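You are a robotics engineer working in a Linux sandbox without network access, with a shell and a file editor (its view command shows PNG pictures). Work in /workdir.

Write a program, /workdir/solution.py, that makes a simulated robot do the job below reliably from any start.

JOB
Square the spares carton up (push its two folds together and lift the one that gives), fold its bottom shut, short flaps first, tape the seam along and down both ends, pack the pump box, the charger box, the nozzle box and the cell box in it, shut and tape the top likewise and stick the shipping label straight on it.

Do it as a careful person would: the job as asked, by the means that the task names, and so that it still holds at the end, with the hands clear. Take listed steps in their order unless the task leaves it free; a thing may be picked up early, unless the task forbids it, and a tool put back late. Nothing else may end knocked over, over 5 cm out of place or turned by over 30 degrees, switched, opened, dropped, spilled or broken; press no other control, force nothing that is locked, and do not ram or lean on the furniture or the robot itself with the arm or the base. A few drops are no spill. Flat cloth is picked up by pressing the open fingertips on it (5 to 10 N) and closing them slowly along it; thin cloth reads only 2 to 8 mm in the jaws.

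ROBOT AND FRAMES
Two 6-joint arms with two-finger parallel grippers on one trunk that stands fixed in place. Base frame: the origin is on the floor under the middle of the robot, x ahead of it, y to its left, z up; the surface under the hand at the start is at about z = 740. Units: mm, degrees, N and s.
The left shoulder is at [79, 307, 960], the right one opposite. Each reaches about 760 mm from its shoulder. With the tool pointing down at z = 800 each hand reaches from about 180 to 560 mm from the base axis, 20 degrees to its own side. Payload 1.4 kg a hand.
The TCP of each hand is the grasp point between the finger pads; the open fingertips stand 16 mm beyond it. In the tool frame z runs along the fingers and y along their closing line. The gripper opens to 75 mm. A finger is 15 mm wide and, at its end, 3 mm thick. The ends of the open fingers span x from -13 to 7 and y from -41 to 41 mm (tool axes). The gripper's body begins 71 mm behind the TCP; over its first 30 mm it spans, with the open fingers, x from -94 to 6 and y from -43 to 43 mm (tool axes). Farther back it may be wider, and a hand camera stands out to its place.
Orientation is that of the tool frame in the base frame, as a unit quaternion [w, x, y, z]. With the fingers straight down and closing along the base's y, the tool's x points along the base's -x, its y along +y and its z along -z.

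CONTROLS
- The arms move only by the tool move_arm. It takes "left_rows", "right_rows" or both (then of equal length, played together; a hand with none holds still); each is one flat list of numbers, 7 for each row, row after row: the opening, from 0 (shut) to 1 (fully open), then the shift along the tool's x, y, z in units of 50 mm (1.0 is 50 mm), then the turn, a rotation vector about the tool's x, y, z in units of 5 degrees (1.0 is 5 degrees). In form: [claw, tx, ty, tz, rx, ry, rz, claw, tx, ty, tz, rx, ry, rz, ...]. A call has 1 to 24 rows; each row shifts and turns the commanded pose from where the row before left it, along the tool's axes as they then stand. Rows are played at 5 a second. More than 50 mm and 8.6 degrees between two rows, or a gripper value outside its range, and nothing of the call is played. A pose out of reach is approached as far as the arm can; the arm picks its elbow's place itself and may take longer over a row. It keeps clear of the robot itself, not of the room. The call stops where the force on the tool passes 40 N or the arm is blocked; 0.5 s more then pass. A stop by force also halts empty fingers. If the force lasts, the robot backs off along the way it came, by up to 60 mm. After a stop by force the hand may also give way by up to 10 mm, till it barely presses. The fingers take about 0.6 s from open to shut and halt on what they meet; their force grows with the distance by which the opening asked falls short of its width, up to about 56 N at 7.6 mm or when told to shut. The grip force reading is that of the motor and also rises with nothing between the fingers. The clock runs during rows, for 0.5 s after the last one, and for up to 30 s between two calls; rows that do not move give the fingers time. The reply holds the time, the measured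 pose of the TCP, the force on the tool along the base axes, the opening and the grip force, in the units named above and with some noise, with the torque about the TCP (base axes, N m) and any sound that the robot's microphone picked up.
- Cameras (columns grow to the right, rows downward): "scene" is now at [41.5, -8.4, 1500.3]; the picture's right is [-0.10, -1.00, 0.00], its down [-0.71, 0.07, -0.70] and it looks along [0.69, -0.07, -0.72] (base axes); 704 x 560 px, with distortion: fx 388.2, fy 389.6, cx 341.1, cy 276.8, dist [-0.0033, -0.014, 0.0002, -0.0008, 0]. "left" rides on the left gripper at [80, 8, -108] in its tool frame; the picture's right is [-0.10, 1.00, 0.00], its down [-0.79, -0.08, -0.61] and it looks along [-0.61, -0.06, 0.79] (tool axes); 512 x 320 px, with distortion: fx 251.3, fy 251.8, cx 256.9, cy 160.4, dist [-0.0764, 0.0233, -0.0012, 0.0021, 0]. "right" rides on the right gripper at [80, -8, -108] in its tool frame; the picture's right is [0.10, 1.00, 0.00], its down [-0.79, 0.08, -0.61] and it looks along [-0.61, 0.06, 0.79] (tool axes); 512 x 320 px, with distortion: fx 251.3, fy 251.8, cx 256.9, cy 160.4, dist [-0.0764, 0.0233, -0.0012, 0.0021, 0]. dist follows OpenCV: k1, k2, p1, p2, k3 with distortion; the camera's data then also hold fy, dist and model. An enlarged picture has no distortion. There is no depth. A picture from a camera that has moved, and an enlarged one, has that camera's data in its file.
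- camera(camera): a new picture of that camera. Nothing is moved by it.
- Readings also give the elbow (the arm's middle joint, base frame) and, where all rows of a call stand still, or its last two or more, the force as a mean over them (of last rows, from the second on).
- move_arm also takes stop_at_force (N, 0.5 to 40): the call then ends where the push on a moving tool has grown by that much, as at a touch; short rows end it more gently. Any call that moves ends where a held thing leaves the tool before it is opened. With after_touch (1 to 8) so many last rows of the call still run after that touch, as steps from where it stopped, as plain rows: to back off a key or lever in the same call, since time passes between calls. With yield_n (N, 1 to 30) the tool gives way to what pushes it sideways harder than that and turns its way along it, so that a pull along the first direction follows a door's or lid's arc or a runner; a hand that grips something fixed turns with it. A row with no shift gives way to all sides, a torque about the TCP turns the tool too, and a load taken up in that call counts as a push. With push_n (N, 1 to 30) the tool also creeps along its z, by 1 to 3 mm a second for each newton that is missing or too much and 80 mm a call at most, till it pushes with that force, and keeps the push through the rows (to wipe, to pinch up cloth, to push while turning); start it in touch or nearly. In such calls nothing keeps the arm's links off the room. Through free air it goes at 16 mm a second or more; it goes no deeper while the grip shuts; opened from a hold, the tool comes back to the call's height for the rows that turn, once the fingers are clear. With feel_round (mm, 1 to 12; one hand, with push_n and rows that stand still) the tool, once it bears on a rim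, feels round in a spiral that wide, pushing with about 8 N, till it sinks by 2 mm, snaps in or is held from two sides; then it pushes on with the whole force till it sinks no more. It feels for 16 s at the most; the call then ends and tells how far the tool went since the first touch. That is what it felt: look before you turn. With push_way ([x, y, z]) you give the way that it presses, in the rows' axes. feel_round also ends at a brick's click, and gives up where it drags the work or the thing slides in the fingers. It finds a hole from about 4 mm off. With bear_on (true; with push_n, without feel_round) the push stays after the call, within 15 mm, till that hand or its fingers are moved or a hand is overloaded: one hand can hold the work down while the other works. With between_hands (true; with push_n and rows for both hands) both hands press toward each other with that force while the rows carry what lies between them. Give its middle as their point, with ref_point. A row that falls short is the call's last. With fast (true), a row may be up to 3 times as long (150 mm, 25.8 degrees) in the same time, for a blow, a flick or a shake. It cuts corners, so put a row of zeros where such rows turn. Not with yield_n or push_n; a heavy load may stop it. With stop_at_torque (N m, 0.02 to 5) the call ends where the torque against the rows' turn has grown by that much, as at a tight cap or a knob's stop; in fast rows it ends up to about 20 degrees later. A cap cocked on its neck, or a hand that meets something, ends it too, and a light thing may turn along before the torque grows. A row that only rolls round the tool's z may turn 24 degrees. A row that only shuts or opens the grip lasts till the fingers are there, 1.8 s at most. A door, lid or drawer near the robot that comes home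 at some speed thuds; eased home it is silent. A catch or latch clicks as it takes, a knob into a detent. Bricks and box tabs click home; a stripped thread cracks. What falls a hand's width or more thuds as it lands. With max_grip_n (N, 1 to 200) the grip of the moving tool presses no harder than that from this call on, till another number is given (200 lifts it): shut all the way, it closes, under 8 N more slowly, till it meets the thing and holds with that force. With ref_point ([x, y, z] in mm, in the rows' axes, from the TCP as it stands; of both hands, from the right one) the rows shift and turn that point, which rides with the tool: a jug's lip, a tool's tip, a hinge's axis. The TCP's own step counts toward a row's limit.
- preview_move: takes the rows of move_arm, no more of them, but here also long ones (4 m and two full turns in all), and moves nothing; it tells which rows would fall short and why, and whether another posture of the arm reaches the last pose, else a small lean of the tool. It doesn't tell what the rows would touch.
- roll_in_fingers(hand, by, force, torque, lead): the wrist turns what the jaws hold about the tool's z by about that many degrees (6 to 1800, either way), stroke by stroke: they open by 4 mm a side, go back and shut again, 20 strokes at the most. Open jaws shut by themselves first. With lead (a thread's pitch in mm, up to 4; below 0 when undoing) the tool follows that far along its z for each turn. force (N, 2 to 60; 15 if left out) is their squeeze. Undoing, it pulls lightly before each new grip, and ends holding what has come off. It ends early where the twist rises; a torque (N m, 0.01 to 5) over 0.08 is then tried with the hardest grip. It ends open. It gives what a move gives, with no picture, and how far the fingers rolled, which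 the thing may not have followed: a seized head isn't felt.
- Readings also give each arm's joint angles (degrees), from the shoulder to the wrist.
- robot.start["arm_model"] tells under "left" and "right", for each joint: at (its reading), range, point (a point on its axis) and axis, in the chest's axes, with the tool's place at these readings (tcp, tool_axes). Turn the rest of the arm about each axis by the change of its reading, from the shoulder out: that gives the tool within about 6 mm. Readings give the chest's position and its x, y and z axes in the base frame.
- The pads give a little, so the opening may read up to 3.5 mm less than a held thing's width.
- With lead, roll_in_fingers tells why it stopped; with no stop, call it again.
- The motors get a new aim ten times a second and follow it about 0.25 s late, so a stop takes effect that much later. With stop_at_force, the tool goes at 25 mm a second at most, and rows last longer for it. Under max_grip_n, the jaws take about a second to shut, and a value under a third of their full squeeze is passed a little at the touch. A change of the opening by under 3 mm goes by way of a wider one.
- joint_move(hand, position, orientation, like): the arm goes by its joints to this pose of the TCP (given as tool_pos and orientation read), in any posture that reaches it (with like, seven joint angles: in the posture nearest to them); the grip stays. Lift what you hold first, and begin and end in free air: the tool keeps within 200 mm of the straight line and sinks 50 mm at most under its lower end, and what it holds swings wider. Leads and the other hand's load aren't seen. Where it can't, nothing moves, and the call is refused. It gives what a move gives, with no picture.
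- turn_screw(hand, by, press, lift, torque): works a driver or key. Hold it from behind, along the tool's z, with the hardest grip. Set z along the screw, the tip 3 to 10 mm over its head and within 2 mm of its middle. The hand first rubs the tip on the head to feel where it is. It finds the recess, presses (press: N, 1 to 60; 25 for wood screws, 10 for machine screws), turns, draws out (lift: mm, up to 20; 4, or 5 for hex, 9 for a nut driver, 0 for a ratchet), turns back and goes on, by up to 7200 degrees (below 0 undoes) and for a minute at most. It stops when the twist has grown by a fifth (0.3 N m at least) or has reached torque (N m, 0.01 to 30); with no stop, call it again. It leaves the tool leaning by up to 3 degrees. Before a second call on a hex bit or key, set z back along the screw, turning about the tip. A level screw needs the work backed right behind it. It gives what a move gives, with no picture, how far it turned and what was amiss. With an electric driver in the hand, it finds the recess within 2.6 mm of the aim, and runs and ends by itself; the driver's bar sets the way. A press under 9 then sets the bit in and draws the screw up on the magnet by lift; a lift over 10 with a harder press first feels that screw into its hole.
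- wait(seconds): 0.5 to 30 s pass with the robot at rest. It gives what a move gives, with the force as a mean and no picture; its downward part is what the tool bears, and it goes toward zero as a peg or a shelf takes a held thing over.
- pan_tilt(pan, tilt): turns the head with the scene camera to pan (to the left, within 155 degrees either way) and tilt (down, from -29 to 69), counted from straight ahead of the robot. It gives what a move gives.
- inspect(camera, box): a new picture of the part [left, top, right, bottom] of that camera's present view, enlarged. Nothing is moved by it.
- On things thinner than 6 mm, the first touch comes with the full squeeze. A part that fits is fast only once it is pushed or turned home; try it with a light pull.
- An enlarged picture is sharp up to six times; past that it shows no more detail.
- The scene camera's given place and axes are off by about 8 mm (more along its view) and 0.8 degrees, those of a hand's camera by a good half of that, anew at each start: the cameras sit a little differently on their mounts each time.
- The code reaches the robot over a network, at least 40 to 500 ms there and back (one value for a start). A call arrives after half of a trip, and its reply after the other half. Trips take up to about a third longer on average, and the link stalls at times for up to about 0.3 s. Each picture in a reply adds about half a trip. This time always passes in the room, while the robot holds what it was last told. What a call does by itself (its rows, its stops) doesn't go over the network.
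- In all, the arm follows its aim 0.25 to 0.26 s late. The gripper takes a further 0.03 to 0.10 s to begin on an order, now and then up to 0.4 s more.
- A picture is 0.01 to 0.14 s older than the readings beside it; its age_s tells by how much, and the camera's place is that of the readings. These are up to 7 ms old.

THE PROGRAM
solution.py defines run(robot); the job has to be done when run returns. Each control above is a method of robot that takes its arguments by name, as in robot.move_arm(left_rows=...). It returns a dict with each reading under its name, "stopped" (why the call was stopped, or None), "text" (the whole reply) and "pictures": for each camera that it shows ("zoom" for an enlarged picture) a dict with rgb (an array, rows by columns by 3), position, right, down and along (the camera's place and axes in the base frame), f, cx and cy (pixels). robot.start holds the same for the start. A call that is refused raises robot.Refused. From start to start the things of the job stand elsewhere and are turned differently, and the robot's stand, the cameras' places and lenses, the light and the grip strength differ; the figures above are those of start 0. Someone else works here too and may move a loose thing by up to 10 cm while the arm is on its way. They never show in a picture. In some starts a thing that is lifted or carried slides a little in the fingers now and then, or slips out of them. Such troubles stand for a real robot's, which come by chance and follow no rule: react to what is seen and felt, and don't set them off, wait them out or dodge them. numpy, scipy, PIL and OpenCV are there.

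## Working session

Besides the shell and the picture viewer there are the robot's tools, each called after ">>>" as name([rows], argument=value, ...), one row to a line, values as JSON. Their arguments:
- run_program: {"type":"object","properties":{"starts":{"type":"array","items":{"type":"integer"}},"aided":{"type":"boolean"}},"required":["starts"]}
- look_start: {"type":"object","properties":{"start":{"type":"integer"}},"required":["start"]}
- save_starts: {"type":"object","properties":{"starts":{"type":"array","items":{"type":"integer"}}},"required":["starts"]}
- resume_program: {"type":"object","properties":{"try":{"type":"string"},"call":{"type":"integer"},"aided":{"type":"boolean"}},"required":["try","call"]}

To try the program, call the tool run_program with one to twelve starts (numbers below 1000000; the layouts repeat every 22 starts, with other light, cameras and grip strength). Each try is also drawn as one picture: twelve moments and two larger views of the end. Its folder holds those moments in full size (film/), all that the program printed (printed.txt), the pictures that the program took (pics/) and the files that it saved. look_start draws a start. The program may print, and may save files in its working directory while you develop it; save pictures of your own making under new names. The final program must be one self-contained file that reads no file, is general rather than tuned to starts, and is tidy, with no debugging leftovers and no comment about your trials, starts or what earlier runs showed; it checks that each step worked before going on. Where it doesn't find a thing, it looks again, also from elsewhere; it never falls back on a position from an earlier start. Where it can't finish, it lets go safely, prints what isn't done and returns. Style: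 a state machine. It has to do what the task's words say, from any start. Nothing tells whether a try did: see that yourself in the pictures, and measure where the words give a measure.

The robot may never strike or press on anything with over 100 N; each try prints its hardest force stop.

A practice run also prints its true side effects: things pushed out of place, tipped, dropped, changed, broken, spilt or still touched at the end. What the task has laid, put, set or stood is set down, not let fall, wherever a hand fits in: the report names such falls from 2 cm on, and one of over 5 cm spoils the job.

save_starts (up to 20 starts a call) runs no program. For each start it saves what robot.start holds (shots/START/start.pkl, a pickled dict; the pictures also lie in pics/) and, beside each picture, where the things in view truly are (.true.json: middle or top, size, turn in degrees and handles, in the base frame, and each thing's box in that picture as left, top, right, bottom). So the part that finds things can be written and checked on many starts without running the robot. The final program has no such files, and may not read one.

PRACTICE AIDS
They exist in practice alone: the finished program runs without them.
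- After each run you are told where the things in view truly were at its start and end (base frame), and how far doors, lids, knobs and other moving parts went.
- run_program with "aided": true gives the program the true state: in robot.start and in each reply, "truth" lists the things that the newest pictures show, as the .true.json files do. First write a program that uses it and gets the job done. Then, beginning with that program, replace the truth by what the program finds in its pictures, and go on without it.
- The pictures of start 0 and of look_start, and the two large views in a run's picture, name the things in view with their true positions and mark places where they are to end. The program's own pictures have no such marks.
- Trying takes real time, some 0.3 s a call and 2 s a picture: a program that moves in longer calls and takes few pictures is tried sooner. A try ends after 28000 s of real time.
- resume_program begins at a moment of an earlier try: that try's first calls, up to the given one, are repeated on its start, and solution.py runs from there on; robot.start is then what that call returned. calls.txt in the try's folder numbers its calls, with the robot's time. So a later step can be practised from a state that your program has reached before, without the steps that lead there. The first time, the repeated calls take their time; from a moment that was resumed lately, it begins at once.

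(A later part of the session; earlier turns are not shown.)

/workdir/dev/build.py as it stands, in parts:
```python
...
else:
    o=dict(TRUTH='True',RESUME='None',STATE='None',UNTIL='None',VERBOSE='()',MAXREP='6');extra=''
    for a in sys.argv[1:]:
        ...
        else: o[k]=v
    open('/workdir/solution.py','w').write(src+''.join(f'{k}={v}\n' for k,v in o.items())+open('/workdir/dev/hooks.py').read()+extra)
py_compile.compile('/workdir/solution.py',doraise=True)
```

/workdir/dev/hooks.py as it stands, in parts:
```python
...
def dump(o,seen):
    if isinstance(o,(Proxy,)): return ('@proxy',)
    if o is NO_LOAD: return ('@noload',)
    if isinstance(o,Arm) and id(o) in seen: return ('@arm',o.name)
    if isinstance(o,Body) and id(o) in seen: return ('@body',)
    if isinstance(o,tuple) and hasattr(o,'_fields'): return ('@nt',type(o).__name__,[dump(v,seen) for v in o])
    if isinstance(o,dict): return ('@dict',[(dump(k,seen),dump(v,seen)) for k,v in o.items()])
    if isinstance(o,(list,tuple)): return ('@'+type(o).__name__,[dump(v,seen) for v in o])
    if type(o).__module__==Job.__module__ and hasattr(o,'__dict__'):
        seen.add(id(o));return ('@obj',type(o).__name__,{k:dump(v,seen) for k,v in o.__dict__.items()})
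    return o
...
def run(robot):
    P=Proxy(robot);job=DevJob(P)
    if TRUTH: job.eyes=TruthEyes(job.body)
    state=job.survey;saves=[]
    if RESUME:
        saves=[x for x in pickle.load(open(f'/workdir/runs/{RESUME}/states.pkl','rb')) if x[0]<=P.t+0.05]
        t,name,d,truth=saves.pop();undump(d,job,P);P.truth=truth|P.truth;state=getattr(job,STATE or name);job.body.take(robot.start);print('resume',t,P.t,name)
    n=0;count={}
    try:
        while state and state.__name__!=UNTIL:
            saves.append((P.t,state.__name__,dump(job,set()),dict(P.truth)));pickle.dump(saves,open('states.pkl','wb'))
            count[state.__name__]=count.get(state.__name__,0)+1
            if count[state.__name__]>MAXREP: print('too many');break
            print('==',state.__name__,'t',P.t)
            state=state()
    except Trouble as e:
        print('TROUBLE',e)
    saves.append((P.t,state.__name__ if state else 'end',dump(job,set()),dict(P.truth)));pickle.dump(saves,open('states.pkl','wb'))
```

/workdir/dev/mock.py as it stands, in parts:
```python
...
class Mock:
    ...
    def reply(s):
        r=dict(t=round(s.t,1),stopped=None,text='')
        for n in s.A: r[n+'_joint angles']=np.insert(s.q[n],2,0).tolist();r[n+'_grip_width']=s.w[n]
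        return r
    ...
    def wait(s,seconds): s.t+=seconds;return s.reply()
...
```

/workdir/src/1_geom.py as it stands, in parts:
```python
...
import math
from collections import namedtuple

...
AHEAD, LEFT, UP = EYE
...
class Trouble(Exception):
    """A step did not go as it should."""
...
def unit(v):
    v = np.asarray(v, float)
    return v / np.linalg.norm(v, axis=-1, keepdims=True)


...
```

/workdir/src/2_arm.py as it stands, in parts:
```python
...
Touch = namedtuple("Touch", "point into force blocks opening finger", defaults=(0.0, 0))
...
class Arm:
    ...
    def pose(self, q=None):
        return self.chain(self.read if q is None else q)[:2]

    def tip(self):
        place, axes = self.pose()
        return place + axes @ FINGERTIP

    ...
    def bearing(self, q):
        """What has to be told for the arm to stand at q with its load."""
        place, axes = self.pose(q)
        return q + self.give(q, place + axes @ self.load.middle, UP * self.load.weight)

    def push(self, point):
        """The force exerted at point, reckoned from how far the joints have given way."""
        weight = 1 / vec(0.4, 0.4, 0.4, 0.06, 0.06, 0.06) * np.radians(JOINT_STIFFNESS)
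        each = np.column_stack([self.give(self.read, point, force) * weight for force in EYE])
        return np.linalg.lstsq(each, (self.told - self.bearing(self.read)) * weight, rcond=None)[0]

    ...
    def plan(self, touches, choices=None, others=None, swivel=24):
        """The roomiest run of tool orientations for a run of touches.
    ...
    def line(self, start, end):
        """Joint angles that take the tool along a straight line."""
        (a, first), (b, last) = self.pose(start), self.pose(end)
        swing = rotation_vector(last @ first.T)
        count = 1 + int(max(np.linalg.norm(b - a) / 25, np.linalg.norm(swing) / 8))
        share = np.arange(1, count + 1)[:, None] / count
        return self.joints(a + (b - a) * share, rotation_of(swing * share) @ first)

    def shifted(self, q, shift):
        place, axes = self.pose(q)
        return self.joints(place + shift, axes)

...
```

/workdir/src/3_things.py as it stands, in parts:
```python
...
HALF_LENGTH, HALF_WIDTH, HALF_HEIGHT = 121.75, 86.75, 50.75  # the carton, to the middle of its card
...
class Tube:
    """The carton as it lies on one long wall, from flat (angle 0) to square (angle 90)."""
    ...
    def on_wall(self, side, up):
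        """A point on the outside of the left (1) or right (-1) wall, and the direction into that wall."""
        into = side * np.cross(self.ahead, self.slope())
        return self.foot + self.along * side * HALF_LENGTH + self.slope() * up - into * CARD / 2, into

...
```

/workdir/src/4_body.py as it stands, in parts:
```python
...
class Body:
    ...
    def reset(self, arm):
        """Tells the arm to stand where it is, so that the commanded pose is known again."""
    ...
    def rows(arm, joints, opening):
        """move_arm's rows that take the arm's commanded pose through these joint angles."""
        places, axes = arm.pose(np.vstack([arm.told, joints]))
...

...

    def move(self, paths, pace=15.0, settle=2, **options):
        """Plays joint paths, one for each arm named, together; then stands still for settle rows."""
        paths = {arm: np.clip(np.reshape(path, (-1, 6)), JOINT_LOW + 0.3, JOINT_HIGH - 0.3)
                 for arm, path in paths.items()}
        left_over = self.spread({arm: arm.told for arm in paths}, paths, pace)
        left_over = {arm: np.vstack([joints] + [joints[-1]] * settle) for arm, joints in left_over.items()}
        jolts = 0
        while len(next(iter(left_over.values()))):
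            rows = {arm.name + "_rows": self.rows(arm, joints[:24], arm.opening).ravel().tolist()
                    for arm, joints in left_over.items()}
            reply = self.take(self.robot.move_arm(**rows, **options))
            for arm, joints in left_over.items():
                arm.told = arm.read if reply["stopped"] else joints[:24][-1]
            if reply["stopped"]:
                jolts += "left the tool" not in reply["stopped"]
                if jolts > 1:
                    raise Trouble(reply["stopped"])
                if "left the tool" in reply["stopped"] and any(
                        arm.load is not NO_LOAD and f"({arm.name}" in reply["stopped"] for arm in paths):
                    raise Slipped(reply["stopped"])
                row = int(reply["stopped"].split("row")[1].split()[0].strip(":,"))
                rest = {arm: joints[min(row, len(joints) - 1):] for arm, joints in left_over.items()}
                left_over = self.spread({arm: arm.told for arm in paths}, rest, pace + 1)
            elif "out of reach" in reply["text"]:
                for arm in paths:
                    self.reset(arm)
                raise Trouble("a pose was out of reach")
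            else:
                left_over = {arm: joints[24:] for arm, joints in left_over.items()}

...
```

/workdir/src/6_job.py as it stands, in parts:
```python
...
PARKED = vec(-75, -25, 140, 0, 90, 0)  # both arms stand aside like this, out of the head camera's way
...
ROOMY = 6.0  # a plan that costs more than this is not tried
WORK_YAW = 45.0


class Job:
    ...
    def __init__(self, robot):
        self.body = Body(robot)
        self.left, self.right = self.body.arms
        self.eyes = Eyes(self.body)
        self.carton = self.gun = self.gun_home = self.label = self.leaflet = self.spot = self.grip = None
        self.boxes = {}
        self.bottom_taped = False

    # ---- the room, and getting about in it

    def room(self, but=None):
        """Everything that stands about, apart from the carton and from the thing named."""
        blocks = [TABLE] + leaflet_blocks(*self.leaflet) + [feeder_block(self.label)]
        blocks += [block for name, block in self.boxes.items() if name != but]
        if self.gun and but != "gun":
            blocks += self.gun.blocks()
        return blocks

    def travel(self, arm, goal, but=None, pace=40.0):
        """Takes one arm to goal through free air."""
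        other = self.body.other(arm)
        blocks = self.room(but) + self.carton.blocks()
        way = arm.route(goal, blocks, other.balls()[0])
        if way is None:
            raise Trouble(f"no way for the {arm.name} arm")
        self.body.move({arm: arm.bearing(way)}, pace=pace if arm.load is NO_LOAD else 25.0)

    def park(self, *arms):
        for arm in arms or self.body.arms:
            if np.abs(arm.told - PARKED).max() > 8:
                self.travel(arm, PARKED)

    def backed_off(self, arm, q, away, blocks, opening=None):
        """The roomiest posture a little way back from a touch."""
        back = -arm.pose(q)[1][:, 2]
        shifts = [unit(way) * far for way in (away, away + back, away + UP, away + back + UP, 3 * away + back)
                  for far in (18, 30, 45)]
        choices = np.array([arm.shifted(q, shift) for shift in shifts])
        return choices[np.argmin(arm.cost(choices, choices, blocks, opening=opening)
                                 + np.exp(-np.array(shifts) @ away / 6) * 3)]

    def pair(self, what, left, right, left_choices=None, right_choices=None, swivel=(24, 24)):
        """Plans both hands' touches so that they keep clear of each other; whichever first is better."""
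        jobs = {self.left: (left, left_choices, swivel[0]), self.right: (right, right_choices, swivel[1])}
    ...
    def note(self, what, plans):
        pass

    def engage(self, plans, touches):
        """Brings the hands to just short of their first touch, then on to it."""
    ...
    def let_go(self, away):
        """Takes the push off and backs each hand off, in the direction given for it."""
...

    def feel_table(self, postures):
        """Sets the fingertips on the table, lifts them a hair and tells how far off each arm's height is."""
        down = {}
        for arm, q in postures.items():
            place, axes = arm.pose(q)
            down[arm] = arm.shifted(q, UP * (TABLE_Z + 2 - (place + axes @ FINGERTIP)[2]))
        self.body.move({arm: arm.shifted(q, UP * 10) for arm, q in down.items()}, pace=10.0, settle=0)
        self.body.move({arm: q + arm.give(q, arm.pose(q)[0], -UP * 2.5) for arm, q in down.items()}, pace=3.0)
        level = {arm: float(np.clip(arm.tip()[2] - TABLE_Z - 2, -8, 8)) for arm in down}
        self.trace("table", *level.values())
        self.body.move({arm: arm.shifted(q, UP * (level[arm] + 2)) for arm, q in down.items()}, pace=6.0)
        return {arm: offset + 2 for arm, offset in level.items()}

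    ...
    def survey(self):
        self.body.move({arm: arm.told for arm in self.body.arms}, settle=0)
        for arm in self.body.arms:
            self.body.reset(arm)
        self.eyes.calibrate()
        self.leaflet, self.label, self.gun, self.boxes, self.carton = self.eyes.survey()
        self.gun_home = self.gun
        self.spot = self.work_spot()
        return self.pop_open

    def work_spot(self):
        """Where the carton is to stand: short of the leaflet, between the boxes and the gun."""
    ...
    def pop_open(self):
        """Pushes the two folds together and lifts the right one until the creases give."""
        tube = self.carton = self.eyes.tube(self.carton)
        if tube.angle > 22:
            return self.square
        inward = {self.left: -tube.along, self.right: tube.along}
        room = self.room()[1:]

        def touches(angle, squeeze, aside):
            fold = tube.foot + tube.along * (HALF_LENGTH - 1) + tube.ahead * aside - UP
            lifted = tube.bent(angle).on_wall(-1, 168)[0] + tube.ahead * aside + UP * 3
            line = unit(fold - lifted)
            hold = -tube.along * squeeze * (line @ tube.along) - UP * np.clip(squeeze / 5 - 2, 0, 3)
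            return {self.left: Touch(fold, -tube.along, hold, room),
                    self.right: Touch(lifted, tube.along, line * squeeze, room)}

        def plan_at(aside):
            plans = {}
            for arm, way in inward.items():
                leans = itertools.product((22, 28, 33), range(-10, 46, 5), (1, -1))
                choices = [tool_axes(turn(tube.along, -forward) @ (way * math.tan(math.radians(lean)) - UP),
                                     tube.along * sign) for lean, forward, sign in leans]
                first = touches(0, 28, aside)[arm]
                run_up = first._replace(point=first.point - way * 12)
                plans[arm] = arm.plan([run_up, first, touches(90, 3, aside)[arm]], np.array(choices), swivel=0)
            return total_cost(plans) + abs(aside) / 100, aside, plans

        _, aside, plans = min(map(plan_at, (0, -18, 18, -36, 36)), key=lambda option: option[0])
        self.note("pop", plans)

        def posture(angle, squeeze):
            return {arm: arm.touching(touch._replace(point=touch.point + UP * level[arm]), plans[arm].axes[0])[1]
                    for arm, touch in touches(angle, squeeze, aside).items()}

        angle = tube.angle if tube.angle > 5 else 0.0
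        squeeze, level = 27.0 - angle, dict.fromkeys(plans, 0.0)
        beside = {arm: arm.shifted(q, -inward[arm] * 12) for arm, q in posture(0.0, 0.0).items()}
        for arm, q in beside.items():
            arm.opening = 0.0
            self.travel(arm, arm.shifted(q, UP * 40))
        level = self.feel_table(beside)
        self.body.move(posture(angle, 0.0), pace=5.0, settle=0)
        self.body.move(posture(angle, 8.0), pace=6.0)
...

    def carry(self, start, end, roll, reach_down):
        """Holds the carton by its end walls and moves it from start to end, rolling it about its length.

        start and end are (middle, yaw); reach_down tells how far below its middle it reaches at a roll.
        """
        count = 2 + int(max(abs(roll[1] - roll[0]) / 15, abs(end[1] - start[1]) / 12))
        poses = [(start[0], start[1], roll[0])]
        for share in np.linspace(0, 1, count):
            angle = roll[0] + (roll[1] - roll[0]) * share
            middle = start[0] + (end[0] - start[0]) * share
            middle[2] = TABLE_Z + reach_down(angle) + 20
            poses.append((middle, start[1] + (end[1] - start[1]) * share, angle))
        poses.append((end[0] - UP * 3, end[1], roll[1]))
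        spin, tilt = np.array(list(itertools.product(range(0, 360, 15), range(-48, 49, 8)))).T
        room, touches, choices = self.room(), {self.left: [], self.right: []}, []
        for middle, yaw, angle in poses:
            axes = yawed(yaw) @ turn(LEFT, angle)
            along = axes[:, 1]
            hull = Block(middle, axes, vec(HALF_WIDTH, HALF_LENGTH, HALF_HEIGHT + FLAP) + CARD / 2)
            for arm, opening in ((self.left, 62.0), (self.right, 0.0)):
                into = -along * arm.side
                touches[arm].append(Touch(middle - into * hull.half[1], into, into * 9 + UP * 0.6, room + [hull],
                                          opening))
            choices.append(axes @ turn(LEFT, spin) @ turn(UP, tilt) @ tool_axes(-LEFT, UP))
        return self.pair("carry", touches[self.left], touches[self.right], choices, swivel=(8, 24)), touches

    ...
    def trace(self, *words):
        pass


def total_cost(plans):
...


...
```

>>> run_program(starts=[18], aided=true)

```text
start 18: the program ran to its end; ended at 124 s after 57 calls; force stops 0; side effects: none; picture: runs/045_start18/film.png
truly, at the start (base frame, mm): spares carton middle [425.0, -50.0, 742.0], turned -90.0 degrees; pump box middle [311.0, 191.0, 757.0], turned 59.0 degrees; spares carton inside top [380.0, -50.0, 828.0], turned -90.0 degrees; charger box middle [534.0, 256.0, 757.0], turned 55.0 degrees; nozzle box middle [419.0, 256.0, 754.0], turned 120.0 degrees; cell box middle [472.0, 149.0, 751.0], turned -112.0 degrees; shipping label middle [665.0, 160.0, 815.0], turned -90.0 degrees; spares carton front bottom flap middle [331.0, -50.0, 742.0], turned to 0.0 degrees (shut 90.0, open 0.0); spares carton left bottom flap middle [335.0,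 -15.0, 749.0], turned to 0.0 degrees (shut 90.0, open 0.0); spares carton back bottom flap middle [331.0, -220.0, 752.0], turned to 0.0 degrees (shut 90.0, open 0.0); spares carton left wall middle [425.0, -15.0, 749.0], turned to 2.0 degrees (shut 90.0, open 0.0); spares carton back wall middle [425.0, -220.0, 752.0], turned to 178.0 degrees (shut 90.0, open 0.0); spares carton front top flap middle [519.0, -50.0, 742.0], turned to 0.0 degrees (shut 90.0, open 0.0); spares carton left top flap middle [515.0, -15.0, 749.0], turned to 0.0 degrees (shut 90.0, open 0.0); spares carton back top flap middle [519.0, -220.0, 752.0], turned to 0.0 degrees (shut 90.0, open 0.0); folded teal t-shirt middle [307.0, 496.0, 769.0], turned -89.0 degrees
truly, at the end (base frame, mm): spares carton middle [416.0, 97.0, 742.0], turned -86.0 degrees; pump box middle [317.0, 259.0, 757.0], turned 41.0 degrees; spares carton inside top [372.0, 94.0, 828.0], turned -86.0 degrees; charger box middle [533.0, 273.0, 757.0], turned 49.0 degrees; nozzle box middle [406.0, 285.0, 754.0], turned 149.0 degrees; cell box middle [465.0, 254.0, 751.0], turned -91.0 degrees; shipping label middle [665.0, 160.0, 815.0], turned -90.0 degrees; folded teal t-shirt middle [307.0, 496.0, 769.0], turned -89.0 degrees; folded teal t-shirt middle [315.0, 487.0, 749.0], turned -91.0 degrees
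truly, parts that move: spares carton front bottom flap turns from 90 (shut) to 0 (open) degrees: 0 at the start, 0 to 1.1 on the way, 0 at the end; spares carton left bottom flap turns from 90 (shut) to 0 (open) degrees: 0 at the start, 0 to 0.4 on the way, 0.3 at the end; spares carton back bottom flap turns from 90 (shut) to 0 (open) degrees: 0 at the start, 0 to 0.1 on the way, 0.1 at the end; spares carton left wall turns from 90 (shut) to 0 (open) degrees: 2 at the start, 2 to 77.8 on the way, 2.4 at the end; spares carton back wall turns from 90 (shut) to 0 (open) degrees: 178 at the start, 102.2 to 178 on the way, 177.6 at the end; spares carton front top flap turns from 90 (shut) to 0 (open) degrees: 0 at the start, 0 to 1.1 on the way, 0.2 at the end; spares carton left top flap turns from 90 (shut) to 0 (open) degrees: 0 at the start, 0 to 0.1 on the way, 0.1 at the end; spares carton back top flap turns from 90 (shut) to 0 (open) degrees: 0 at the start, 0 to 0 on the way, 0 at the end
] r[ 2.8  2.  -6.7] [425.0, -50.0, 742.0] y-90 t0 
    pop 0.0 27.0 25.5 l[ -0.2 -25.8  -2.9] r[ 0.  25.5  0.9] [423.0, -46.0, 742.0] y-90 t0 
    pop 6.0 27.0 25.4 l[ -0.2 -25.8  -2.9] r[-0.3 25.4  0.1] [423.0, -46.0, 742.0] y-90 t0 lw=7.8
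    pop 12.0 27.0 25.7 l[ -0.2 -25.7  -2.9] r[ 0.3 25.6 -1.8] [423.0, -46.0, 742.0] y-90 t0 lw=14.1
    pop 18.0 23.7 23.1 l[ -0.2 -22.1  -2.4] r[ 1.2 22.8 -3.9] [423.0, -46.0, 742.0] y-91 t0 lw=20.6
    pop 24.0 21.1 20.5 l[ -0.1 -19.6  -1.9] r[ 1.1 19.9 -4.7] [423.0, -46.0, 742.0] y-90 t0 lw=27.1
    pop 30.0 18.5 7.1 l[-0.2 -6.9  2.6] r[-0.5  6.9 -2.1] [408.0, -92.0, 751.0] y-91 t4 lw=72.1
    pop 36.0 5.1 -1.3 l[-0.1  0.9  1.1] r[-0.5 -0.8  1.8] [416.0, -69.0, 749.0] y-91 t4 lw=49.1
    pop 48.0 2.0 -0.3 l[-0.2  0.6  0.6] r[-0.2 -0.   0.8] [419.0, -60.0, 755.0] y-90 t6 lw=45.9
    pop 60.0 2.0 -0.0 l[-0.2  0.4  0.5] r[-0.5  0.2  0.6] [420.0, -59.0, 758.0] y-90 t8 lw=53.1
    pop 72.0 2.0 0.4 l[-0.3  0.5  0.7] r[-0.3  0.7  0.3] [420.0, -58.0, 758.0] y-89 t8 lw=64
    pop 84.0 2.0 0.7 l[-0.  -0.4  0.2] r[-0.4  1.   0.3] [421.0, -55.0, 764.0] y-89 t11 lw=70.7
    pop 96.0 2.0 3.3 l[-0.  -0.5  0.3] r[ 0.9  2.8 -1.8] [421.0, -52.0, 774.0] y-89 t16 lw=77.8
== pop_open t 65.6
  see tube [422. -50.] yaw 1.0 ang 23.4 | [422.0, -50.0, 742.0] y-89 t0 
== square t 65.6
  see tube [422. -50.] yaw 1.0 ang 23.4 | [422.0, -50.0, 742.0] y-89 t0 
  plan square l 0.34 (-49,39)-(-80,14) r 0.38 (60,7)-(81,26)
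    square 0 l[ 0.8 -1.2 -0.8] r[-1.   0.5  0.5] [422.0, -50.0, 742.0] y-89 t0 lw=23.4
    square 1 l[-1.4  1.8  1.7] r[-0.3  0.3  0.6] [422.0, -49.0, 743.0] y-89 t1 lw=34.3
    square 2 l[ 0.  -0.3 -0.1] r[0.1 0.3 0.9] [421.0, -38.0, 748.0] y-89 t3 lw=37.8
    square 3 l[-0.6  1.3  1. ] r[0.1 0.9 0.2] [421.0, -22.0, 755.0] y-88 t6 lw=38.8
    square 4 l[-0.3 -0.3 -0.1] r[-0.4  0.8  0.3] [421.0, -5.0, 761.0] y-88 t9 lw=39.9
    square 5 l[-0.1 -0.6 -0.3] r[-0.3  1.7  0.1] [421.0, 10.0, 768.0] y-88 t13 lw=38.2
    square 6 l[ 0.1 -0.7 -0.8] r[ 0.   2.6 -0.3] [420.0, 32.0, 772.0] y-87 t15 lw=33.6
    square 7 l[-0.1 -1.2 -2.6] r[-0.2  3.5 -1.5] [422.0, 41.0, 776.0] y-86 t17 lw=32.3
    square 8 l[-0.9 -3.9 -2.2] r[ 0.7  7.2 -3.5] [423.0, 87.0, 785.0] y-86 t21 lw=12.9
    square 9 l[-0.9  0.1 -2. ] r[-0.1  3.  -0.7] [416.0, 110.0, 791.0] y-86 t24 lw=4
== square t 123.6
  see tube [416.  97.] yaw 4.0 ang 2.4 | [416.0, 97.0, 742.0] y-86 t0 
  plan square l 0.23 (-48,67)-(-77,16) r 166666.70 (65,16)-(79,21)
TROUBLE no room for the hands
```

View /workdir/runs/045_start18/film.png

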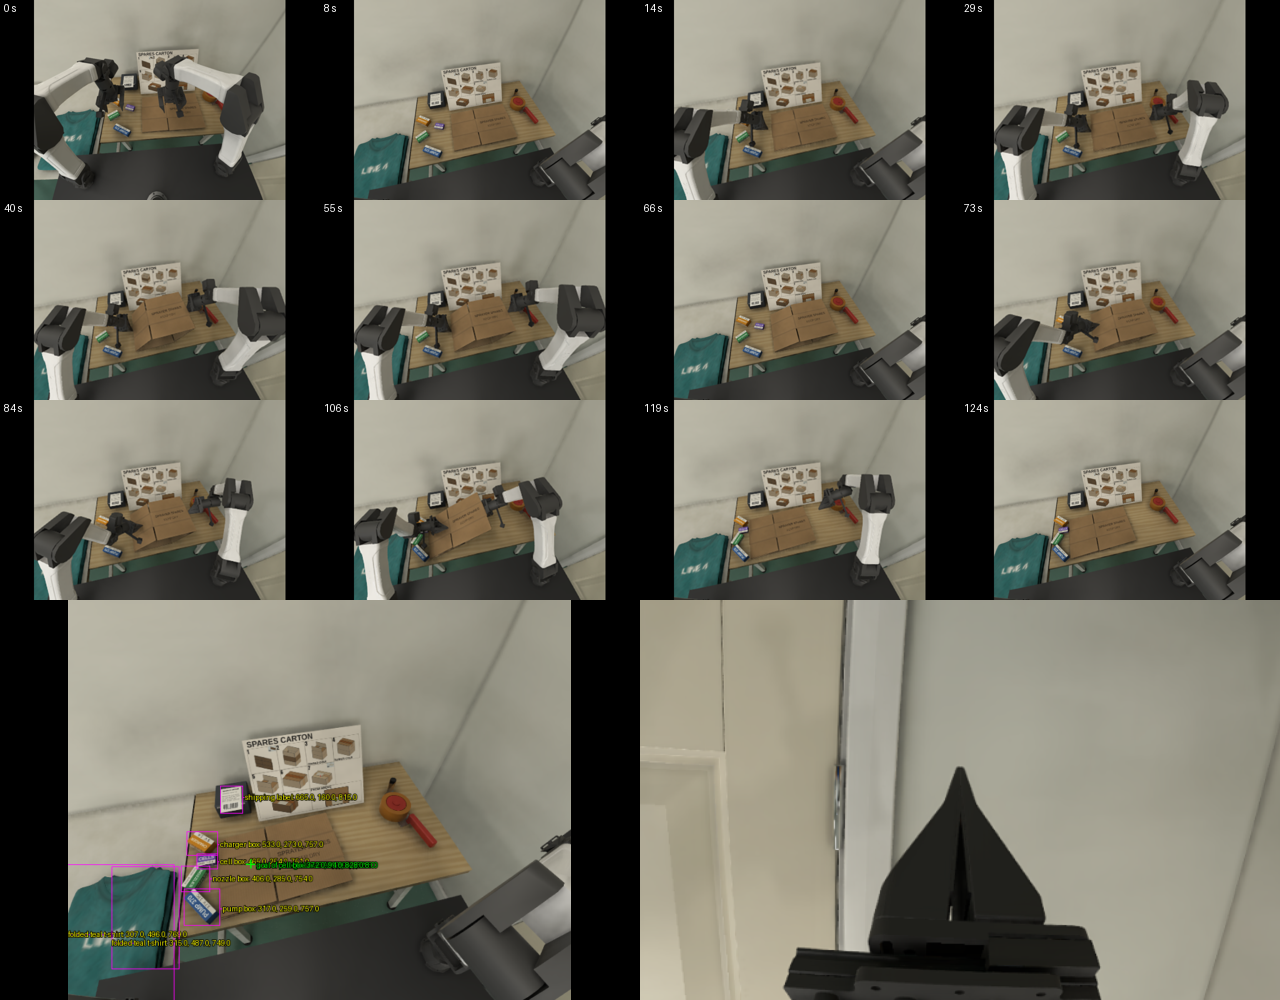

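```bash
cd /workdir; tail -n 32 runs/021_start18/solution.py | cut -c1-240; cut -c1-200 runs/021_start18/printed.txt | tail -30; for r in 017 018 019 020; do head -c 300 runs/${r}_start18/calls.txt | head -2; done
```

```text
    return push('right',p,R,[(c+G@COM,V(0,0,4.8)),(roller,np.asarray(F,float))],0)
def gun_now(b,g):
    p,R=b.pose('right');G=R@g[1].T;return p+G@(ROLLER-g[0]),G
def gun_force(b,g):
    ro,G=gun_now(b,g);p,R=b.pose('right');q=ik('right',p,R);J=jac('right',q)
    tau=KJ*np.radians(ik('right',*b.cmd['right'])-q)-J.T@np.r_[0,0,4.8,np.cross((ro+G@(COM-ROLLER)-p)/1000,V(0,0,4.8))]
    Jp=J[:3]+np.cross(J[3:].T,(ro-p)/1000).T;w=1/V(.4,.4,.4,.06,.06,.06)
    return np.linalg.lstsq(Jp.T*w[:,None],tau*w,rcond=None)[0]
def gshow(b,g,tag=''):
    ro,G=gun_now(b,g);t=b.truth.get('red tape gun',{})
    print(f'#{b.n}',tag,'roller',ro,'gx',G[:,0]*10,'gz',G[:,2]*10,'F',gun_force(b,g),'c',ro-G@ROLLER,'true',t.get('centre'),t.get('tilt'),[ (k,v) for k,v in b.last.items() if 'sound' in k or 'heard' in k])
RESUME=('015_start18',29)
RL=frame([0.3,-0.45,-0.85],y=[0,1,0]);RR=frame([0.2,0.55,-0.85],y=[0,1,0])
def cs(t): return math.cos(math.radians(t)),math.sin(math.radians(t))
def run(robot):
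    b=Bot(robot)
    X=398;yl=61-80;yr=-349-80
    b.go('right',*at('right',[X,-400,900],RR,0))
    b.go('left',*at('left',[X,yl,743],RL,0),step=10);tr(b)
    A=lambda p:aim(-65,p,90)
    print(ik('left',tcp_for([X,yl,745],A(32)),A(32)),ik('left',tcp_for([X,yl,790],A(15)),A(15)))
    b.go('left',*at('left',[X,yl+15,830],RL,0));b.jgo('left',*at('left',[X,yl+15,830],A(35),0));b.go('left',*at('left',[X,yl,746],A(35),0));tr(b)
    def arc(t,r=158): return V(X,yr+170-r*math.cos(math.radians(t)),744+r*math.sin(math.radians(t)))
    b.go('right',*at('right',arc(30,200),RR,0));b.go('right',*at('right',arc(20,165),RR,0))
    def sweep(a,c): b.play({'right':[at('right',arc(t),RR,0) for t in list(np.linspace(a,c,int(abs(a-c)/4)+1))+[c]*3]});print(wrench(b,'right'),end='');tr(b,c)
    sweep(20,60);sweep(60,90);sweep(90,100);b.cam('scene');sweep(100,110)
    for t,z,p in ((118,765,25),(126,785,15),(134,800,12),(142,810,12)):
        glide(b,{'left':at('left',[X,yl,z],A(p),0),'right':at('right',arc(t),RR,0)},n=5,hold=3);print(wrench(b,'right'),end='');tr(b,t)
    b.cam('scene')
    sweep(142,50);b.wait(5);tr(b)
    b.cam('scene')
    b.save()
#31  [396.0, -134.0, 742.0] -93.0 0 bw=148.9 fbf=1 lw=31.1 rw=31.1
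[  40.1   48.6  139.1  -63.2   69.1 -103.8] [ 38.3  55.5 143.3 -92.1  64.3 -97.4]
#35  [396.0, -134.0, 742.0] -93.0 0 bw=149.2 fbf=1 lw=30.8 rw=30.8
[-0.2  0.1  1.4]#38 60 [396.0, -136.0, 742.0] -93.0 0 bw=119.4 fbf=1 lw=60.6 rw=60.6
[-0.4  1.   0.7]#39 90 [395.0, -139.0, 742.0] -94.0 0 bw=90.5 fbf=1 lbf=2.4 lw=89.5 rw=89.5
[-0.5  1.1  0.8]#40 100 [408.0, -139.0, 743.0] -87.0 1 bw=81.2 fbf=1 lbf=3.1 lw=98.8 rw=98.8
[-0.5  1.5  0.2]#42 110 [424.0, -136.0, 742.0] -80.0 1 bw=69.5 fbf=1 lbf=5.6 lw=110.5 rw=110.5
[-0.2  1.5 -1. ]#43 118 [422.0, -133.0, 745.0] -78.0 2 bw=60.8 fbf=1 lbf=3.1 lw=119.2 rw=119.2
  !! margin left -4.9 [392.4  -4.6 789.1]
[-0.1  1.8 -1.2]#44 126 [425.0, -136.0, 755.0] -77.0 5 bw=47.1 fbf=1 ftf=1 lbf=2.3 lw=132.9 rw=132.9
  !! margin left -8.7 [392.3  -4.4 803.3]
[ 0.9  5.2 -6.2]#45 134 [430.0, -126.0, 753.0] -76.0 5 bbf=-2.4 bw=45 fbf=1 ftf=2.4 lbf=5.3 lw=135 rw=135
  !! margin left -8.3 [392.3  -4.4 813.3]
[  3.1   9.7 -13.6]#46 142 [433.0, -117.0, 751.0] -74.0 5 bbf=-4.2 bw=45 fbf=1 ftf=3.3 lbf=7.8 lw=135 rw=135
[ 0.  -0.1  0.8]#49 50 [425.0, -151.0, 742.0] -81.0 0 bbf=-1.1 bw=89.3 lbf=1.3 lw=90.7 rw=90.7
#50  [425.0, -151.0, 742.0] -81.0 0 bbf=-1.1 bw=89.3 lbf=1.3 lw=90.7 rw=90.7
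1 1.3 s pan_tilt
2 5.3 s move_arm
1 1.3 s pan_tilt
2 5.3 s move_arm
1 1.3 s pan_tilt
2 5.3 s move_arm
1 1.2 s pan_tilt
2 4.8 s move_arm
```

```bash
cd /workdir; python3 - <<'E'
p='src/6_job.py';s=open(p).read()
a=s.index("        angle = tube.angle if tube.angle > 5 else 0.0");b=s.index("    def carry(self")
s=s[:a]+'''        level = dict.fromkeys(plans, 0.0)
        beside = {arm: arm.shifted(q, -inward[arm] * 12) for arm, q in posture(0.0, 0.0).items()}
        for arm, q in beside.items():
            arm.opening = 0.0
            self.travel(arm, arm.shifted(q, UP * 40))
        level = self.feel_table(beside)
        self.body.move(posture(0.0, 0.0), pace=5.0, settle=0)
        self.body.move(posture(0.0, 8.0), pace=6.0)
        squeeze = 27.0
        for angle in range(0, 55, 6):
            self.body.move(posture(angle, squeeze), pace=12.0)
            felt = self.right.push(self.right.tip()) @ unit(self.left.tip() - self.right.tip())
            self.trace("pop", angle, squeeze, felt)
            if felt < 0.6 * squeeze:
                break
            if angle > 8:
                squeeze = min(squeeze, felt) - 2
        self.body.move(posture(angle + 15, 3.0), pace=12.0)
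        self.trace("pop", angle)
        self.body.wait(4)
        self.body.move(posture(20, 0.0), pace=10.0)
        self.carton = tube.bent(20)
        self.body.move({arm: arm.shifted(arm.told, UP * 25 - inward[arm] * 35) for arm in plans}, pace=10.0)
        self.park()
        return self.square

    def square(self):
        """Bends the walls far past square and holds them there, so that they spring back to square.

        While the walls lie low, the left finger is a stop at their foot; later it backs the left wall.
        """
        tube = self.carton = self.eyes.tube(self.carton)
        if tube.angle < 7:
            return self.pop_open
        if abs(tube.angle - 90) < 4.5:
            return self.stand
        steep = tube.angle > 50
        first, last = (tube.angle, 135) if steep else (tube.angle - 5, 110)
        angles = np.linspace(first, last, 2 + int((last - first) / 14))
        room, touches = self.room(), {self.left: [], self.right: []}
        for angle, share in zip(angles, np.linspace(0, 1, len(angles))):
            bent = Tube(*(tube.foot - tube.along * 50 * share * steep)[:2], tube.yaw * (1 - share * steep / 2), angle)
            (low, into_left), (high, into_right) = bent.on_wall(1, 80), bent.on_wall(-1, 158)
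            if not steep:
                low, into_left = tube.foot + tube.along * (HALF_LENGTH + 1) + UP * 2, -tube.along
                into_right = into_right if angle > 90 else tube.along
            force = unit(low - high) * (4.0 * min(1, 0.2 + share * 2) if steep else 1.5)
            blocks = room + bent.blocks()
            touches[self.left].append(Touch(low, into_left, -force, blocks))
            touches[self.right].append(Touch(high, into_right, force, blocks if angle > 75 or steep else room))
        for arm in touches:
            touches[arm].append(touches[arm][-1]._replace(force=touches[arm][-1].force * (2.5 if steep else 1)))
        plans = self.pair("square", touches[self.left], touches[self.right], swivel=(24 * steep, 24))
        self.engage(plans, touches)
        for k in range(len(angles) + 1):
            self.body.move({arm: plan.pressing[k] for arm, plan in plans.items()}, pace=8.0)
            self.trace("square", k)
        self.body.wait(6)
        back = max(0, int(np.searchsorted(angles, last - 50)) - 1)
        self.body.move({arm: plan.free[back:][::-1] for arm, plan in plans.items()}, pace=8.0)
        self.carton = Tube(*bent.foot[:2], bent.yaw, last - 45)
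        self.let_go({self.left: tube.along, self.right: -tube.along})
        self.park()
        return self.square

'''+s[b:]
s=s.replace("""        if tube.angle > 22:
            return self.square
        inward""","""        inward""")
s=s.replace("""        tube = self.carton = self.eyes.tube(self.carton)
        inward =""","""        tube = self.carton
        inward =""")
s=s.replace("""        self.spot = self.work_spot()
        return self.pop_open""","""        self.spot = self.work_spot()
        return self.square""")
open(p,'w').write(s)
E
python3 dev/build.py VERBOSE=1; export OMP_NUM_THREADS=1; python3 dev/mock.py 18 2>&1 | tail -20
```

```text
  plan pop l 0.26 (-64,58)-(-64,58) r 0.32 (42,46)-(42,46)
  plan square l 2.39 (-44,29)-(-44,29) r 0.01 (56,39)-(67,33)
  plan square l 0.56 (-66,16)-(-88,11) r 0.02 (74,27)-(74,27)
  plan carry l 0.10 (-77,20)-(-73,15) r 0.13 (79,29)-(79,29)
  plan fold l 0.04 (-42,19)-(-37,48) r 0.32 (76,38)-(104,79)
  plan crease l 0.08 (-64,58)-(-64,58)
  plan crease r 0.20 (85,48)-(85,48)
  plan fold l 0.05 (-93,39)-(-69,58) r 0.02 (35,39)-(37,48)
18 [ 398. -150.] 377s 140calls 11cpu 
```

```bash
cd /workdir; python3 - <<'E'
p='src/6_job.py';s=open(p).read()
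s=s.replace("Touch(low, into_left, -force, blocks))","Touch(low, into_left, -force - UP * 2.5 * (not steep), blocks))")
open(p,'w').write(s)
E
python3 dev/build.py VERBOSE=1
```

```text
(no output)
```

>>> run_program(starts=[18], aided=true)

```text
start 18: the program ran to its end; ended at 272 s after 111 calls; force stops 1, the hardest at 40 N; side effects: none; picture: runs/046_start18/film.png
truly, at the start (base frame, mm): spares carton middle [425.0, -50.0, 742.0], turned -90.0 degrees; pump box middle [311.0, 191.0, 757.0], turned 59.0 degrees; spares carton inside top [380.0, -50.0, 828.0], turned -90.0 degrees; charger box middle [534.0, 256.0, 757.0], turned 55.0 degrees; nozzle box middle [419.0, 256.0, 754.0], turned 120.0 degrees; cell box middle [472.0, 149.0, 751.0], turned -112.0 degrees; shipping label middle [665.0, 160.0, 815.0], turned -90.0 degrees; spares carton front bottom flap middle [331.0, -50.0, 742.0], turned to 0.0 degrees (shut 90.0, open 0.0); spares carton left bottom flap middle [335.0, -15.0, 749.0], turned to 0.0 degrees (shut 90.0, open 0.0); spares carton back bottom flap middle [331.0, -220.0, 752.0], turned to 0.0 degrees (shut 90.0, open 0.0); spares carton left wall middle [425.0, -15.0, 749.0], turned to 2.0 degrees (shut 90.0, open 0.0); spares carton back wall middle [425.0, -220.0, 752.0], turned to 178.0 degrees (shut 90.0, open 0.0); spares carton front top flap middle [519.0, -50.0, 742.0], turned to 0.0 degrees (shut 90.0, open 0.0); spares carton left top flap middle [515.0, -15.0, 749.0], turned to 0.0 degrees (shut 90.0, open 0.0); spares carton back top flap middle [519.0, -220.0, 752.0], turned to 0.0 degrees (shut 90.0, open 0.0); folded teal t-shirt middle [307.0, 496.0, 769.0], turned -89.0 degrees
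truly, at the end (base frame, mm): spares carton middle [420.0, -120.0, 742.0], turned -90.0 degrees; pump box middle [311.0, 191.0, 757.0], turned 59.0 degrees; spares carton inside top [375.0, -120.0, 828.0], turned -90.0 degrees; charger box middle [534.0, 256.0, 757.0], turned 55.0 degrees; nozzle box middle [419.0, 256.0, 754.0], turned 120.0 degrees; cell box middle [472.0, 149.0, 751.0], turned -112.0 degrees; shipping label middle [665.0, 160.0, 815.0], turned -90.0 degrees; folded teal t-shirt middle [307.0, 496.0, 769.0], turned -89.0 degrees; folded teal t-shirt middle [315.0, 487.0, 749.0], turned -91.0 degrees; red tape gun middle [498.0, -518.0, 769.0], turned -20.0 degrees
truly, parts that move: spares carton front bottom flap turns from 90 (shut) to 0 (open) degrees: 0 at the start, 0 to 0.1 on the way, 0.1 at the end; spares carton left bottom flap turns from 90 (shut) to 0 (open) degrees: 0 at the start, 0 to 0.3 on the way, 0.2 at the end; spares carton back bottom flap turns from 90 (shut) to 0 (open) degrees: 0 at the start, 0 to 0.5 on the way, 0.3 at the end; spares carton left wall turns from 90 (shut) to 0 (open) degrees: 2 at the start, 2 to 20.9 on the way, 2 at the end; spares carton back wall turns from 90 (shut) to 0 (open) degrees: 178 at the start, 159.1 to 178 on the way, 178 at the end; spares carton front top flap turns from 90 (shut) to 0 (open) degrees: 0 at the start, 0 to 0.4 on the way, 0.3 at the end; spares carton left top flap turns from 90 (shut) to 0 (open) degrees: 0 at the start, 0 to 0.1 on the way, 0 at the end; spares carton back top flap turns from 90 (shut) to 0 (open) degrees: 0 at the start, 0 to 0.2 on the way, 0.2 at the end
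23.8 l[ -0.1 -22.9  -2.8] r[ 1.1 23.5 -4.2] [424.0, -47.0, 742.0] y-91 t0 lw=20.9
  !! stop 35.1 stopped in row 4 (right hand): the force on the tool passed its limit at 40 [2.1, 0.0, -0.4] [0.2, -1.2, 0.3]
    pop 24 21.8 -0.6 l[-0.2  1.5 -1. ] r[ 1.3 -1.6 -2.3] [425.0, -60.0, 742.0] y-89 t0 
    pop 24 l[ 0.1  1.7 -1.1] r[ 1.7 -2.3 -2. ] [425.0, -60.0, 742.0] y-89 t0 
== square t 57.8
  see tube [425. -60.] yaw 1.0 ang 2.3 | [425.0, -60.0, 742.0] y-89 t0 
== pop_open t 57.8
  plan pop l 0.25 (-63,58)-(-63,58) r 0.33 (36,49)-(36,49)
    table -1.7 8.0 l[ 0.   1.5 -1.4] r[  4.9   0.4 -11. ] [425.0, -61.0, 746.0] y-89 t2 
    pop 0 27.0 -3.4 l[ 0.1  0.4 -1.6] r[ 0.8 -3.7 -1.2] [433.0, -76.0, 742.0] y-92 t0 
    pop 0 l[ 0.   1.6 -1.2] r[ 0.3 -3.5 -0.2] [433.0, -76.0, 742.0] y-92 t0 
== square t 98.8
  see tube [433. -76.] yaw -2.0 ang 2.0 | [433.0, -76.0, 742.0] y-92 t0 
== pop_open t 98.8
  plan pop l 0.28 (-59,56)-(-59,56) r 0.35 (36,53)-(36,53)
    table -1.6 8.0 l[ 0.1  1.  -2. ] r[ 3.7 -0.2 -9.9] [433.0, -76.0, 746.0] y-92 t2 
    pop 0 27.0 -2.5 l[-0.1  0.7 -1.6] r[ 1.2 -2.8 -1.8] [436.0, -86.0, 742.0] y-94 t0 
    pop 0 l[ 0.4  0.9 -2.1] r[ 0.7 -3.2 -0.2] [436.0, -86.0, 742.0] y-94 t0 
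== square t 140.2
  see tube [436. -86.] yaw -4.0 ang 2.0 | [436.0, -86.0, 742.0] y-94 t0 
== pop_open t 140.2
  plan pop l 0.28 (-94,68)-(-94,68) r 0.39 (39,57)-(39,57)
    table -0.7 8.0 l[ 0.   1.2 -1.6] r[ 3.  -0.5 -9. ] [436.0, -86.0, 746.0] y-94 t2 
    pop 0 27.0 1.9 l[-0.7 -4.5 -0.8] r[ 1.4  1.6 -2. ] [427.0, -188.0, 772.0] y-87 t11 lw=8.1
    pop 0 l[ 0.   1.2 -1.5] r[ 0.3 -3.8  0.8] [425.0, -186.0, 743.0] y-86 t0 
== square t 182.2
  see tube [ 425. -186.] yaw 4.0 ang 2.0 | [425.0, -186.0, 743.0] y-86 t0 
== pop_open t 182.2
  plan pop l 0.22 (-100,55)-(-100,55) r 123.80 (39,49)-(39,49)
    table 0.4 8.0 l[-0.1  1.  -1.8] r[ 3.1 -1.1 -7.7] [425.0, -186.0, 745.0] y-86 t2 
    pop 0 27.0 -4.0 l[-0.2  0.6 -1.5] r[ 1.4 -4.4 -0.6] [415.0, -127.0, 742.0] y-88 t0 
    pop 0 l[ 0.1  1.1 -1.6] r[-1.  -4.3  2.9] [415.0, -127.0, 742.0] y-88 t0 
== square t 228.9
  see tube [ 415. -127.] yaw 2.0 ang 2.0 | [415.0, -127.0, 742.0] y-88 t0 
== pop_open t 228.9
  plan pop l 0.22 (-80,56)-(-80,56) r 1.14 (68,65)-(68,65)
    table 0.6 6.8 l[ 0.1  0.5 -2.3] r[ 0.8 -1.7 -5. ] [415.0, -127.0, 746.0] y-88 t2 
    pop 0 27.0 -3.7 l[-0.   0.3 -1.6] r[ 1.7 -4.2 -0.4] [420.0, -120.0, 742.0] y-90 t0 
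    pop 0 l[ 0.3  0.5 -2.3] r[ 0.6 -4.2  2.1] [420.0, -120.0, 742.0] y-90 t0 
too many
```

```bash
cd /workdir; cut -c1-170 runs/046_start18/printed.txt
```

```text
== survey t 0.0
== square t 8.1
  see tube [425. -50.] yaw 0.0 ang 2.0 | [425.0, -50.0, 742.0] y-90 t0 
== pop_open t 8.1
  plan pop l 0.26 (-64,58)-(-64,58) r 0.32 (42,46)-(42,46)
    table -2.6 5.2 l[ 0.3 -1.1 -2.8] r[ 2.8  1.9 -6.5] [425.0, -50.0, 742.0] y-90 t0 
    pop 0 27.0 25.8 l[ -0.  -25.8  -3. ] r[ 0.5 25.8  0.5] [425.0, -46.0, 742.0] y-90 t0 
    pop 6 27.0 25.3 l[ -0.  -25.8  -3. ] r[-0.1 25.4  0.2] [424.0, -47.0, 742.0] y-90 t0 lw=7.6
    pop 12 27.0 26.3 l[ -0.  -25.7  -3. ] r[ 1.3 26.1 -2.8] [424.0, -47.0, 742.0] y-91 t0 lw=14.4
    pop 18 24.3 23.8 l[ -0.1 -22.9  -2.8] r[ 1.1 23.5 -4.2] [424.0, -47.0, 742.0] y-91 t0 lw=20.9
  !! stop 35.1 stopped in row 4 (right hand): the force on the tool passed its limit at 40 [2.1, 0.0, -0.4] [0.2, -1.2, 0.3]
    pop 24 21.8 -0.6 l[-0.2  1.5 -1. ] r[ 1.3 -1.6 -2.3] [425.0, -60.0, 742.0] y-89 t0 
    pop 24 l[ 0.1  1.7 -1.1] r[ 1.7 -2.3 -2. ] [425.0, -60.0, 742.0] y-89 t0 
== square t 57.8
  see tube [425. -60.] yaw 1.0 ang 2.3 | [425.0, -60.0, 742.0] y-89 t0 
== pop_open t 57.8
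  plan pop l 0.25 (-63,58)-(-63,58) r 0.33 (36,49)-(36,49)
    table -1.7 8.0 l[ 0.   1.5 -1.4] r[  4.9   0.4 -11. ] [425.0, -61.0, 746.0] y-89 t2 
    pop 0 27.0 -3.4 l[ 0.1  0.4 -1.6] r[ 0.8 -3.7 -1.2] [433.0, -76.0, 742.0] y-92 t0 
    pop 0 l[ 0.   1.6 -1.2] r[ 0.3 -3.5 -0.2] [433.0, -76.0, 742.0] y-92 t0 
== square t 98.8
  see tube [433. -76.] yaw -2.0 ang 2.0 | [433.0, -76.0, 742.0] y-92 t0 
== pop_open t 98.8
  plan pop l 0.28 (-59,56)-(-59,56) r 0.35 (36,53)-(36,53)
    table -1.6 8.0 l[ 0.1  1.  -2. ] r[ 3.7 -0.2 -9.9] [433.0, -76.0, 746.0] y-92 t2 
    pop 0 27.0 -2.5 l[-0.1  0.7 -1.6] r[ 1.2 -2.8 -1.8] [436.0, -86.0, 742.0] y-94 t0 
    pop 0 l[ 0.4  0.9 -2.1] r[ 0.7 -3.2 -0.2] [436.0, -86.0, 742.0] y-94 t0 
== square t 140.2
  see tube [436. -86.] yaw -4.0 ang 2.0 | [436.0, -86.0, 742.0] y-94 t0 
== pop_open t 140.2
  plan pop l 0.28 (-94,68)-(-94,68) r 0.39 (39,57)-(39,57)
    table -0.7 8.0 l[ 0.   1.2 -1.6] r[ 3.  -0.5 -9. ] [436.0, -86.0, 746.0] y-94 t2 
    pop 0 27.0 1.9 l[-0.7 -4.5 -0.8] r[ 1.4  1.6 -2. ] [427.0, -188.0, 772.0] y-87 t11 lw=8.1
    pop 0 l[ 0.   1.2 -1.5] r[ 0.3 -3.8  0.8] [425.0, -186.0, 743.0] y-86 t0 
== square t 182.2
  see tube [ 425. -186.] yaw 4.0 ang 2.0 | [425.0, -186.0, 743.0] y-86 t0 
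== pop_open t 182.2
  plan pop l 0.22 (-100,55)-(-100,55) r 123.80 (39,49)-(39,49)
    table 0.4 8.0 l[-0.1  1.  -1.8] r[ 3.1 -1.1 -7.7] [425.0, -186.0, 745.0] y-86 t2 
    pop 0 27.0 -4.0 l[-0.2  0.6 -1.5] r[ 1.4 -4.4 -0.6] [415.0, -127.0, 742.0] y-88 t0 
    pop 0 l[ 0.1  1.1 -1.6] r[-1.  -4.3  2.9] [415.0, -127.0, 742.0] y-88 t0 
== square t 228.9
  see tube [ 415. -127.] yaw 2.0 ang 2.0 | [415.0, -127.0, 742.0] y-88 t0 
== pop_open t 228.9
  plan pop l 0.22 (-80,56)-(-80,56) r 1.14 (68,65)-(68,65)
    table 0.6 6.8 l[ 0.1  0.5 -2.3] r[ 0.8 -1.7 -5. ] [415.0, -127.0, 746.0] y-88 t2 
    pop 0 27.0 -3.7 l[-0.   0.3 -1.6] r[ 1.7 -4.2 -0.4] [420.0, -120.0, 742.0] y-90 t0 
    pop 0 l[ 0.3  0.5 -2.3] r[ 0.6 -4.2  2.1] [420.0, -120.0, 742.0] y-90 t0 
too many
```

```bash
cd /workdir; python3 - <<'E'
p='src/6_job.py';s=open(p).read()
s=s.replace("arm.shifted(q, -inward[arm] * 12) for arm, q in posture(0.0, 0.0).items()}","arm.shifted(q, -inward[arm] * 24) for arm, q in posture(0.0, 0.0).items()}")
s=s.replace("run_up = first._replace(point=first.point - way * 12)","run_up = first._replace(point=first.point - way * 24)")
s=s.replace("touches(0, 28, aside)[arm]","touches(0, 22, aside)[arm]")
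s=s.replace("+ tube.ahead * aside + UP * 3\n","+ tube.ahead * aside + UP * 1\n")
s=s.replace("TABLE_Z - 2, -8, 8))","TABLE_Z - 2, -6, 4))")
s=s.replace("""        squeeze = 27.0
        for angle in range(0, 55, 6):
            self.body.move(posture(angle, squeeze), pace=12.0)
""","""        hardest = min(27.0, 18.0 + 3 * self.visits["pop_open"])
        for angle in range(0, 55, 6):
            squeeze = hardest - max(0, angle - 12) / 5
            self.body.move(posture(angle, squeeze), pace=10.0, jolts=0)
""")
s=s.replace("""            if angle > 8:
                squeeze = min(squeeze, felt) - 2
""","")
s=s.replace("""        self.note("pop", plans)
""","""        self.note("pop", plans)
        if total_cost(plans) > 2 * ROOMY:
            raise Trouble("no room for the hands at the folds")
""")
s=s.replace("""        self.bottom_taped = False
""","""        self.bottom_taped = False
        self.visits = Counter()

    def run(self):
        state = self.survey
        while state:
            state = self.step(state)

    def step(self, state):
        \"\"\"Runs one state. After trouble the hands come clear and the state looks and tries again.\"\"\"
        name = state.__name__
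        self.visits[name] += 1
        if self.visits[name] > MOST_VISITS:
            return self.give_up
        try:
            return state()
        except Trouble as trouble:
            print(f"{name}: {trouble}")
            self.come_clear()
            return self.square if name == "pop_open" else state

    def give_up(self):
        print("not done")

    def come_clear(self):
        \"\"\"Takes the push off, draws the hands back and parks them.\"\"\"
        busy = [arm for arm in self.body.arms if np.abs(arm.told - PARKED).max() > 8]
        for arm in busy:
            self.body.reset(arm)
        for arm in busy:
            try:
                back = UP - arm.pose()[1][:, 2]
                self.body.move({arm: arm.bearing(arm.line(arm.read, arm.shifted(arm.read, back * 30)))}, pace=10.0)
                self.park(arm)
            except Trouble as trouble:
                print(f"the {arm.name} arm did not come clear: {trouble}")
""")
s=s.replace("WORK_YAW = 45.0\n","WORK_YAW = 45.0\nMOST_VISITS = 9\n")
open(p,'w').write(s)
p='src/1_geom.py';s=open(p).read()
s=s.replace("from collections import namedtuple","from collections import Counter, namedtuple")
open(p,'w').write(s)
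p='src/4_body.py';s=open(p).read()
s=s.replace("        jolts = 0\n","")
s=s.replace("def move(self, paths, pace=15.0, settle=2, **options):","def move(self, paths, pace=15.0, settle=2, jolts=1, **options):")
s=s.replace('''together; then stands still for settle rows."""''','''together; then stands still for settle rows.

        It goes on after as many stops by force as jolts says.
        """''')
s=s.replace("""jolts += "left the tool" not in reply["stopped"]
                if jolts > 1:""","""jolts -= "left the tool" not in reply["stopped"]
                if jolts < 0:""")
open(p,'w').write(s)
p='dev/hooks.py';s=open(p).read()
s=s.replace("            state=state()\n","            state=job.step(state) if RECOVER else (job.visits.update([state.__name__]),state())[1]\n")
s=s.replace("    if isinstance(o,dict): return","    if isinstance(o,Counter): return o\n    if isinstance(o,dict): return")
open(p,'w').write(s)
p='dev/build.py';s=open(p).read()
s=s.replace("MAXREP='6')","MAXREP='5',RECOVER='False')")
open(p,'w').write(s)
p='dev/mock.py';s=open(p).read()
s=s.replace("            state=state()\n","            job.visits[state.__name__]+=1;state=state()\n")
open(p,'w').write(s)
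E
python3 dev/build.py VERBOSE=1
```

```text
(no output)
```

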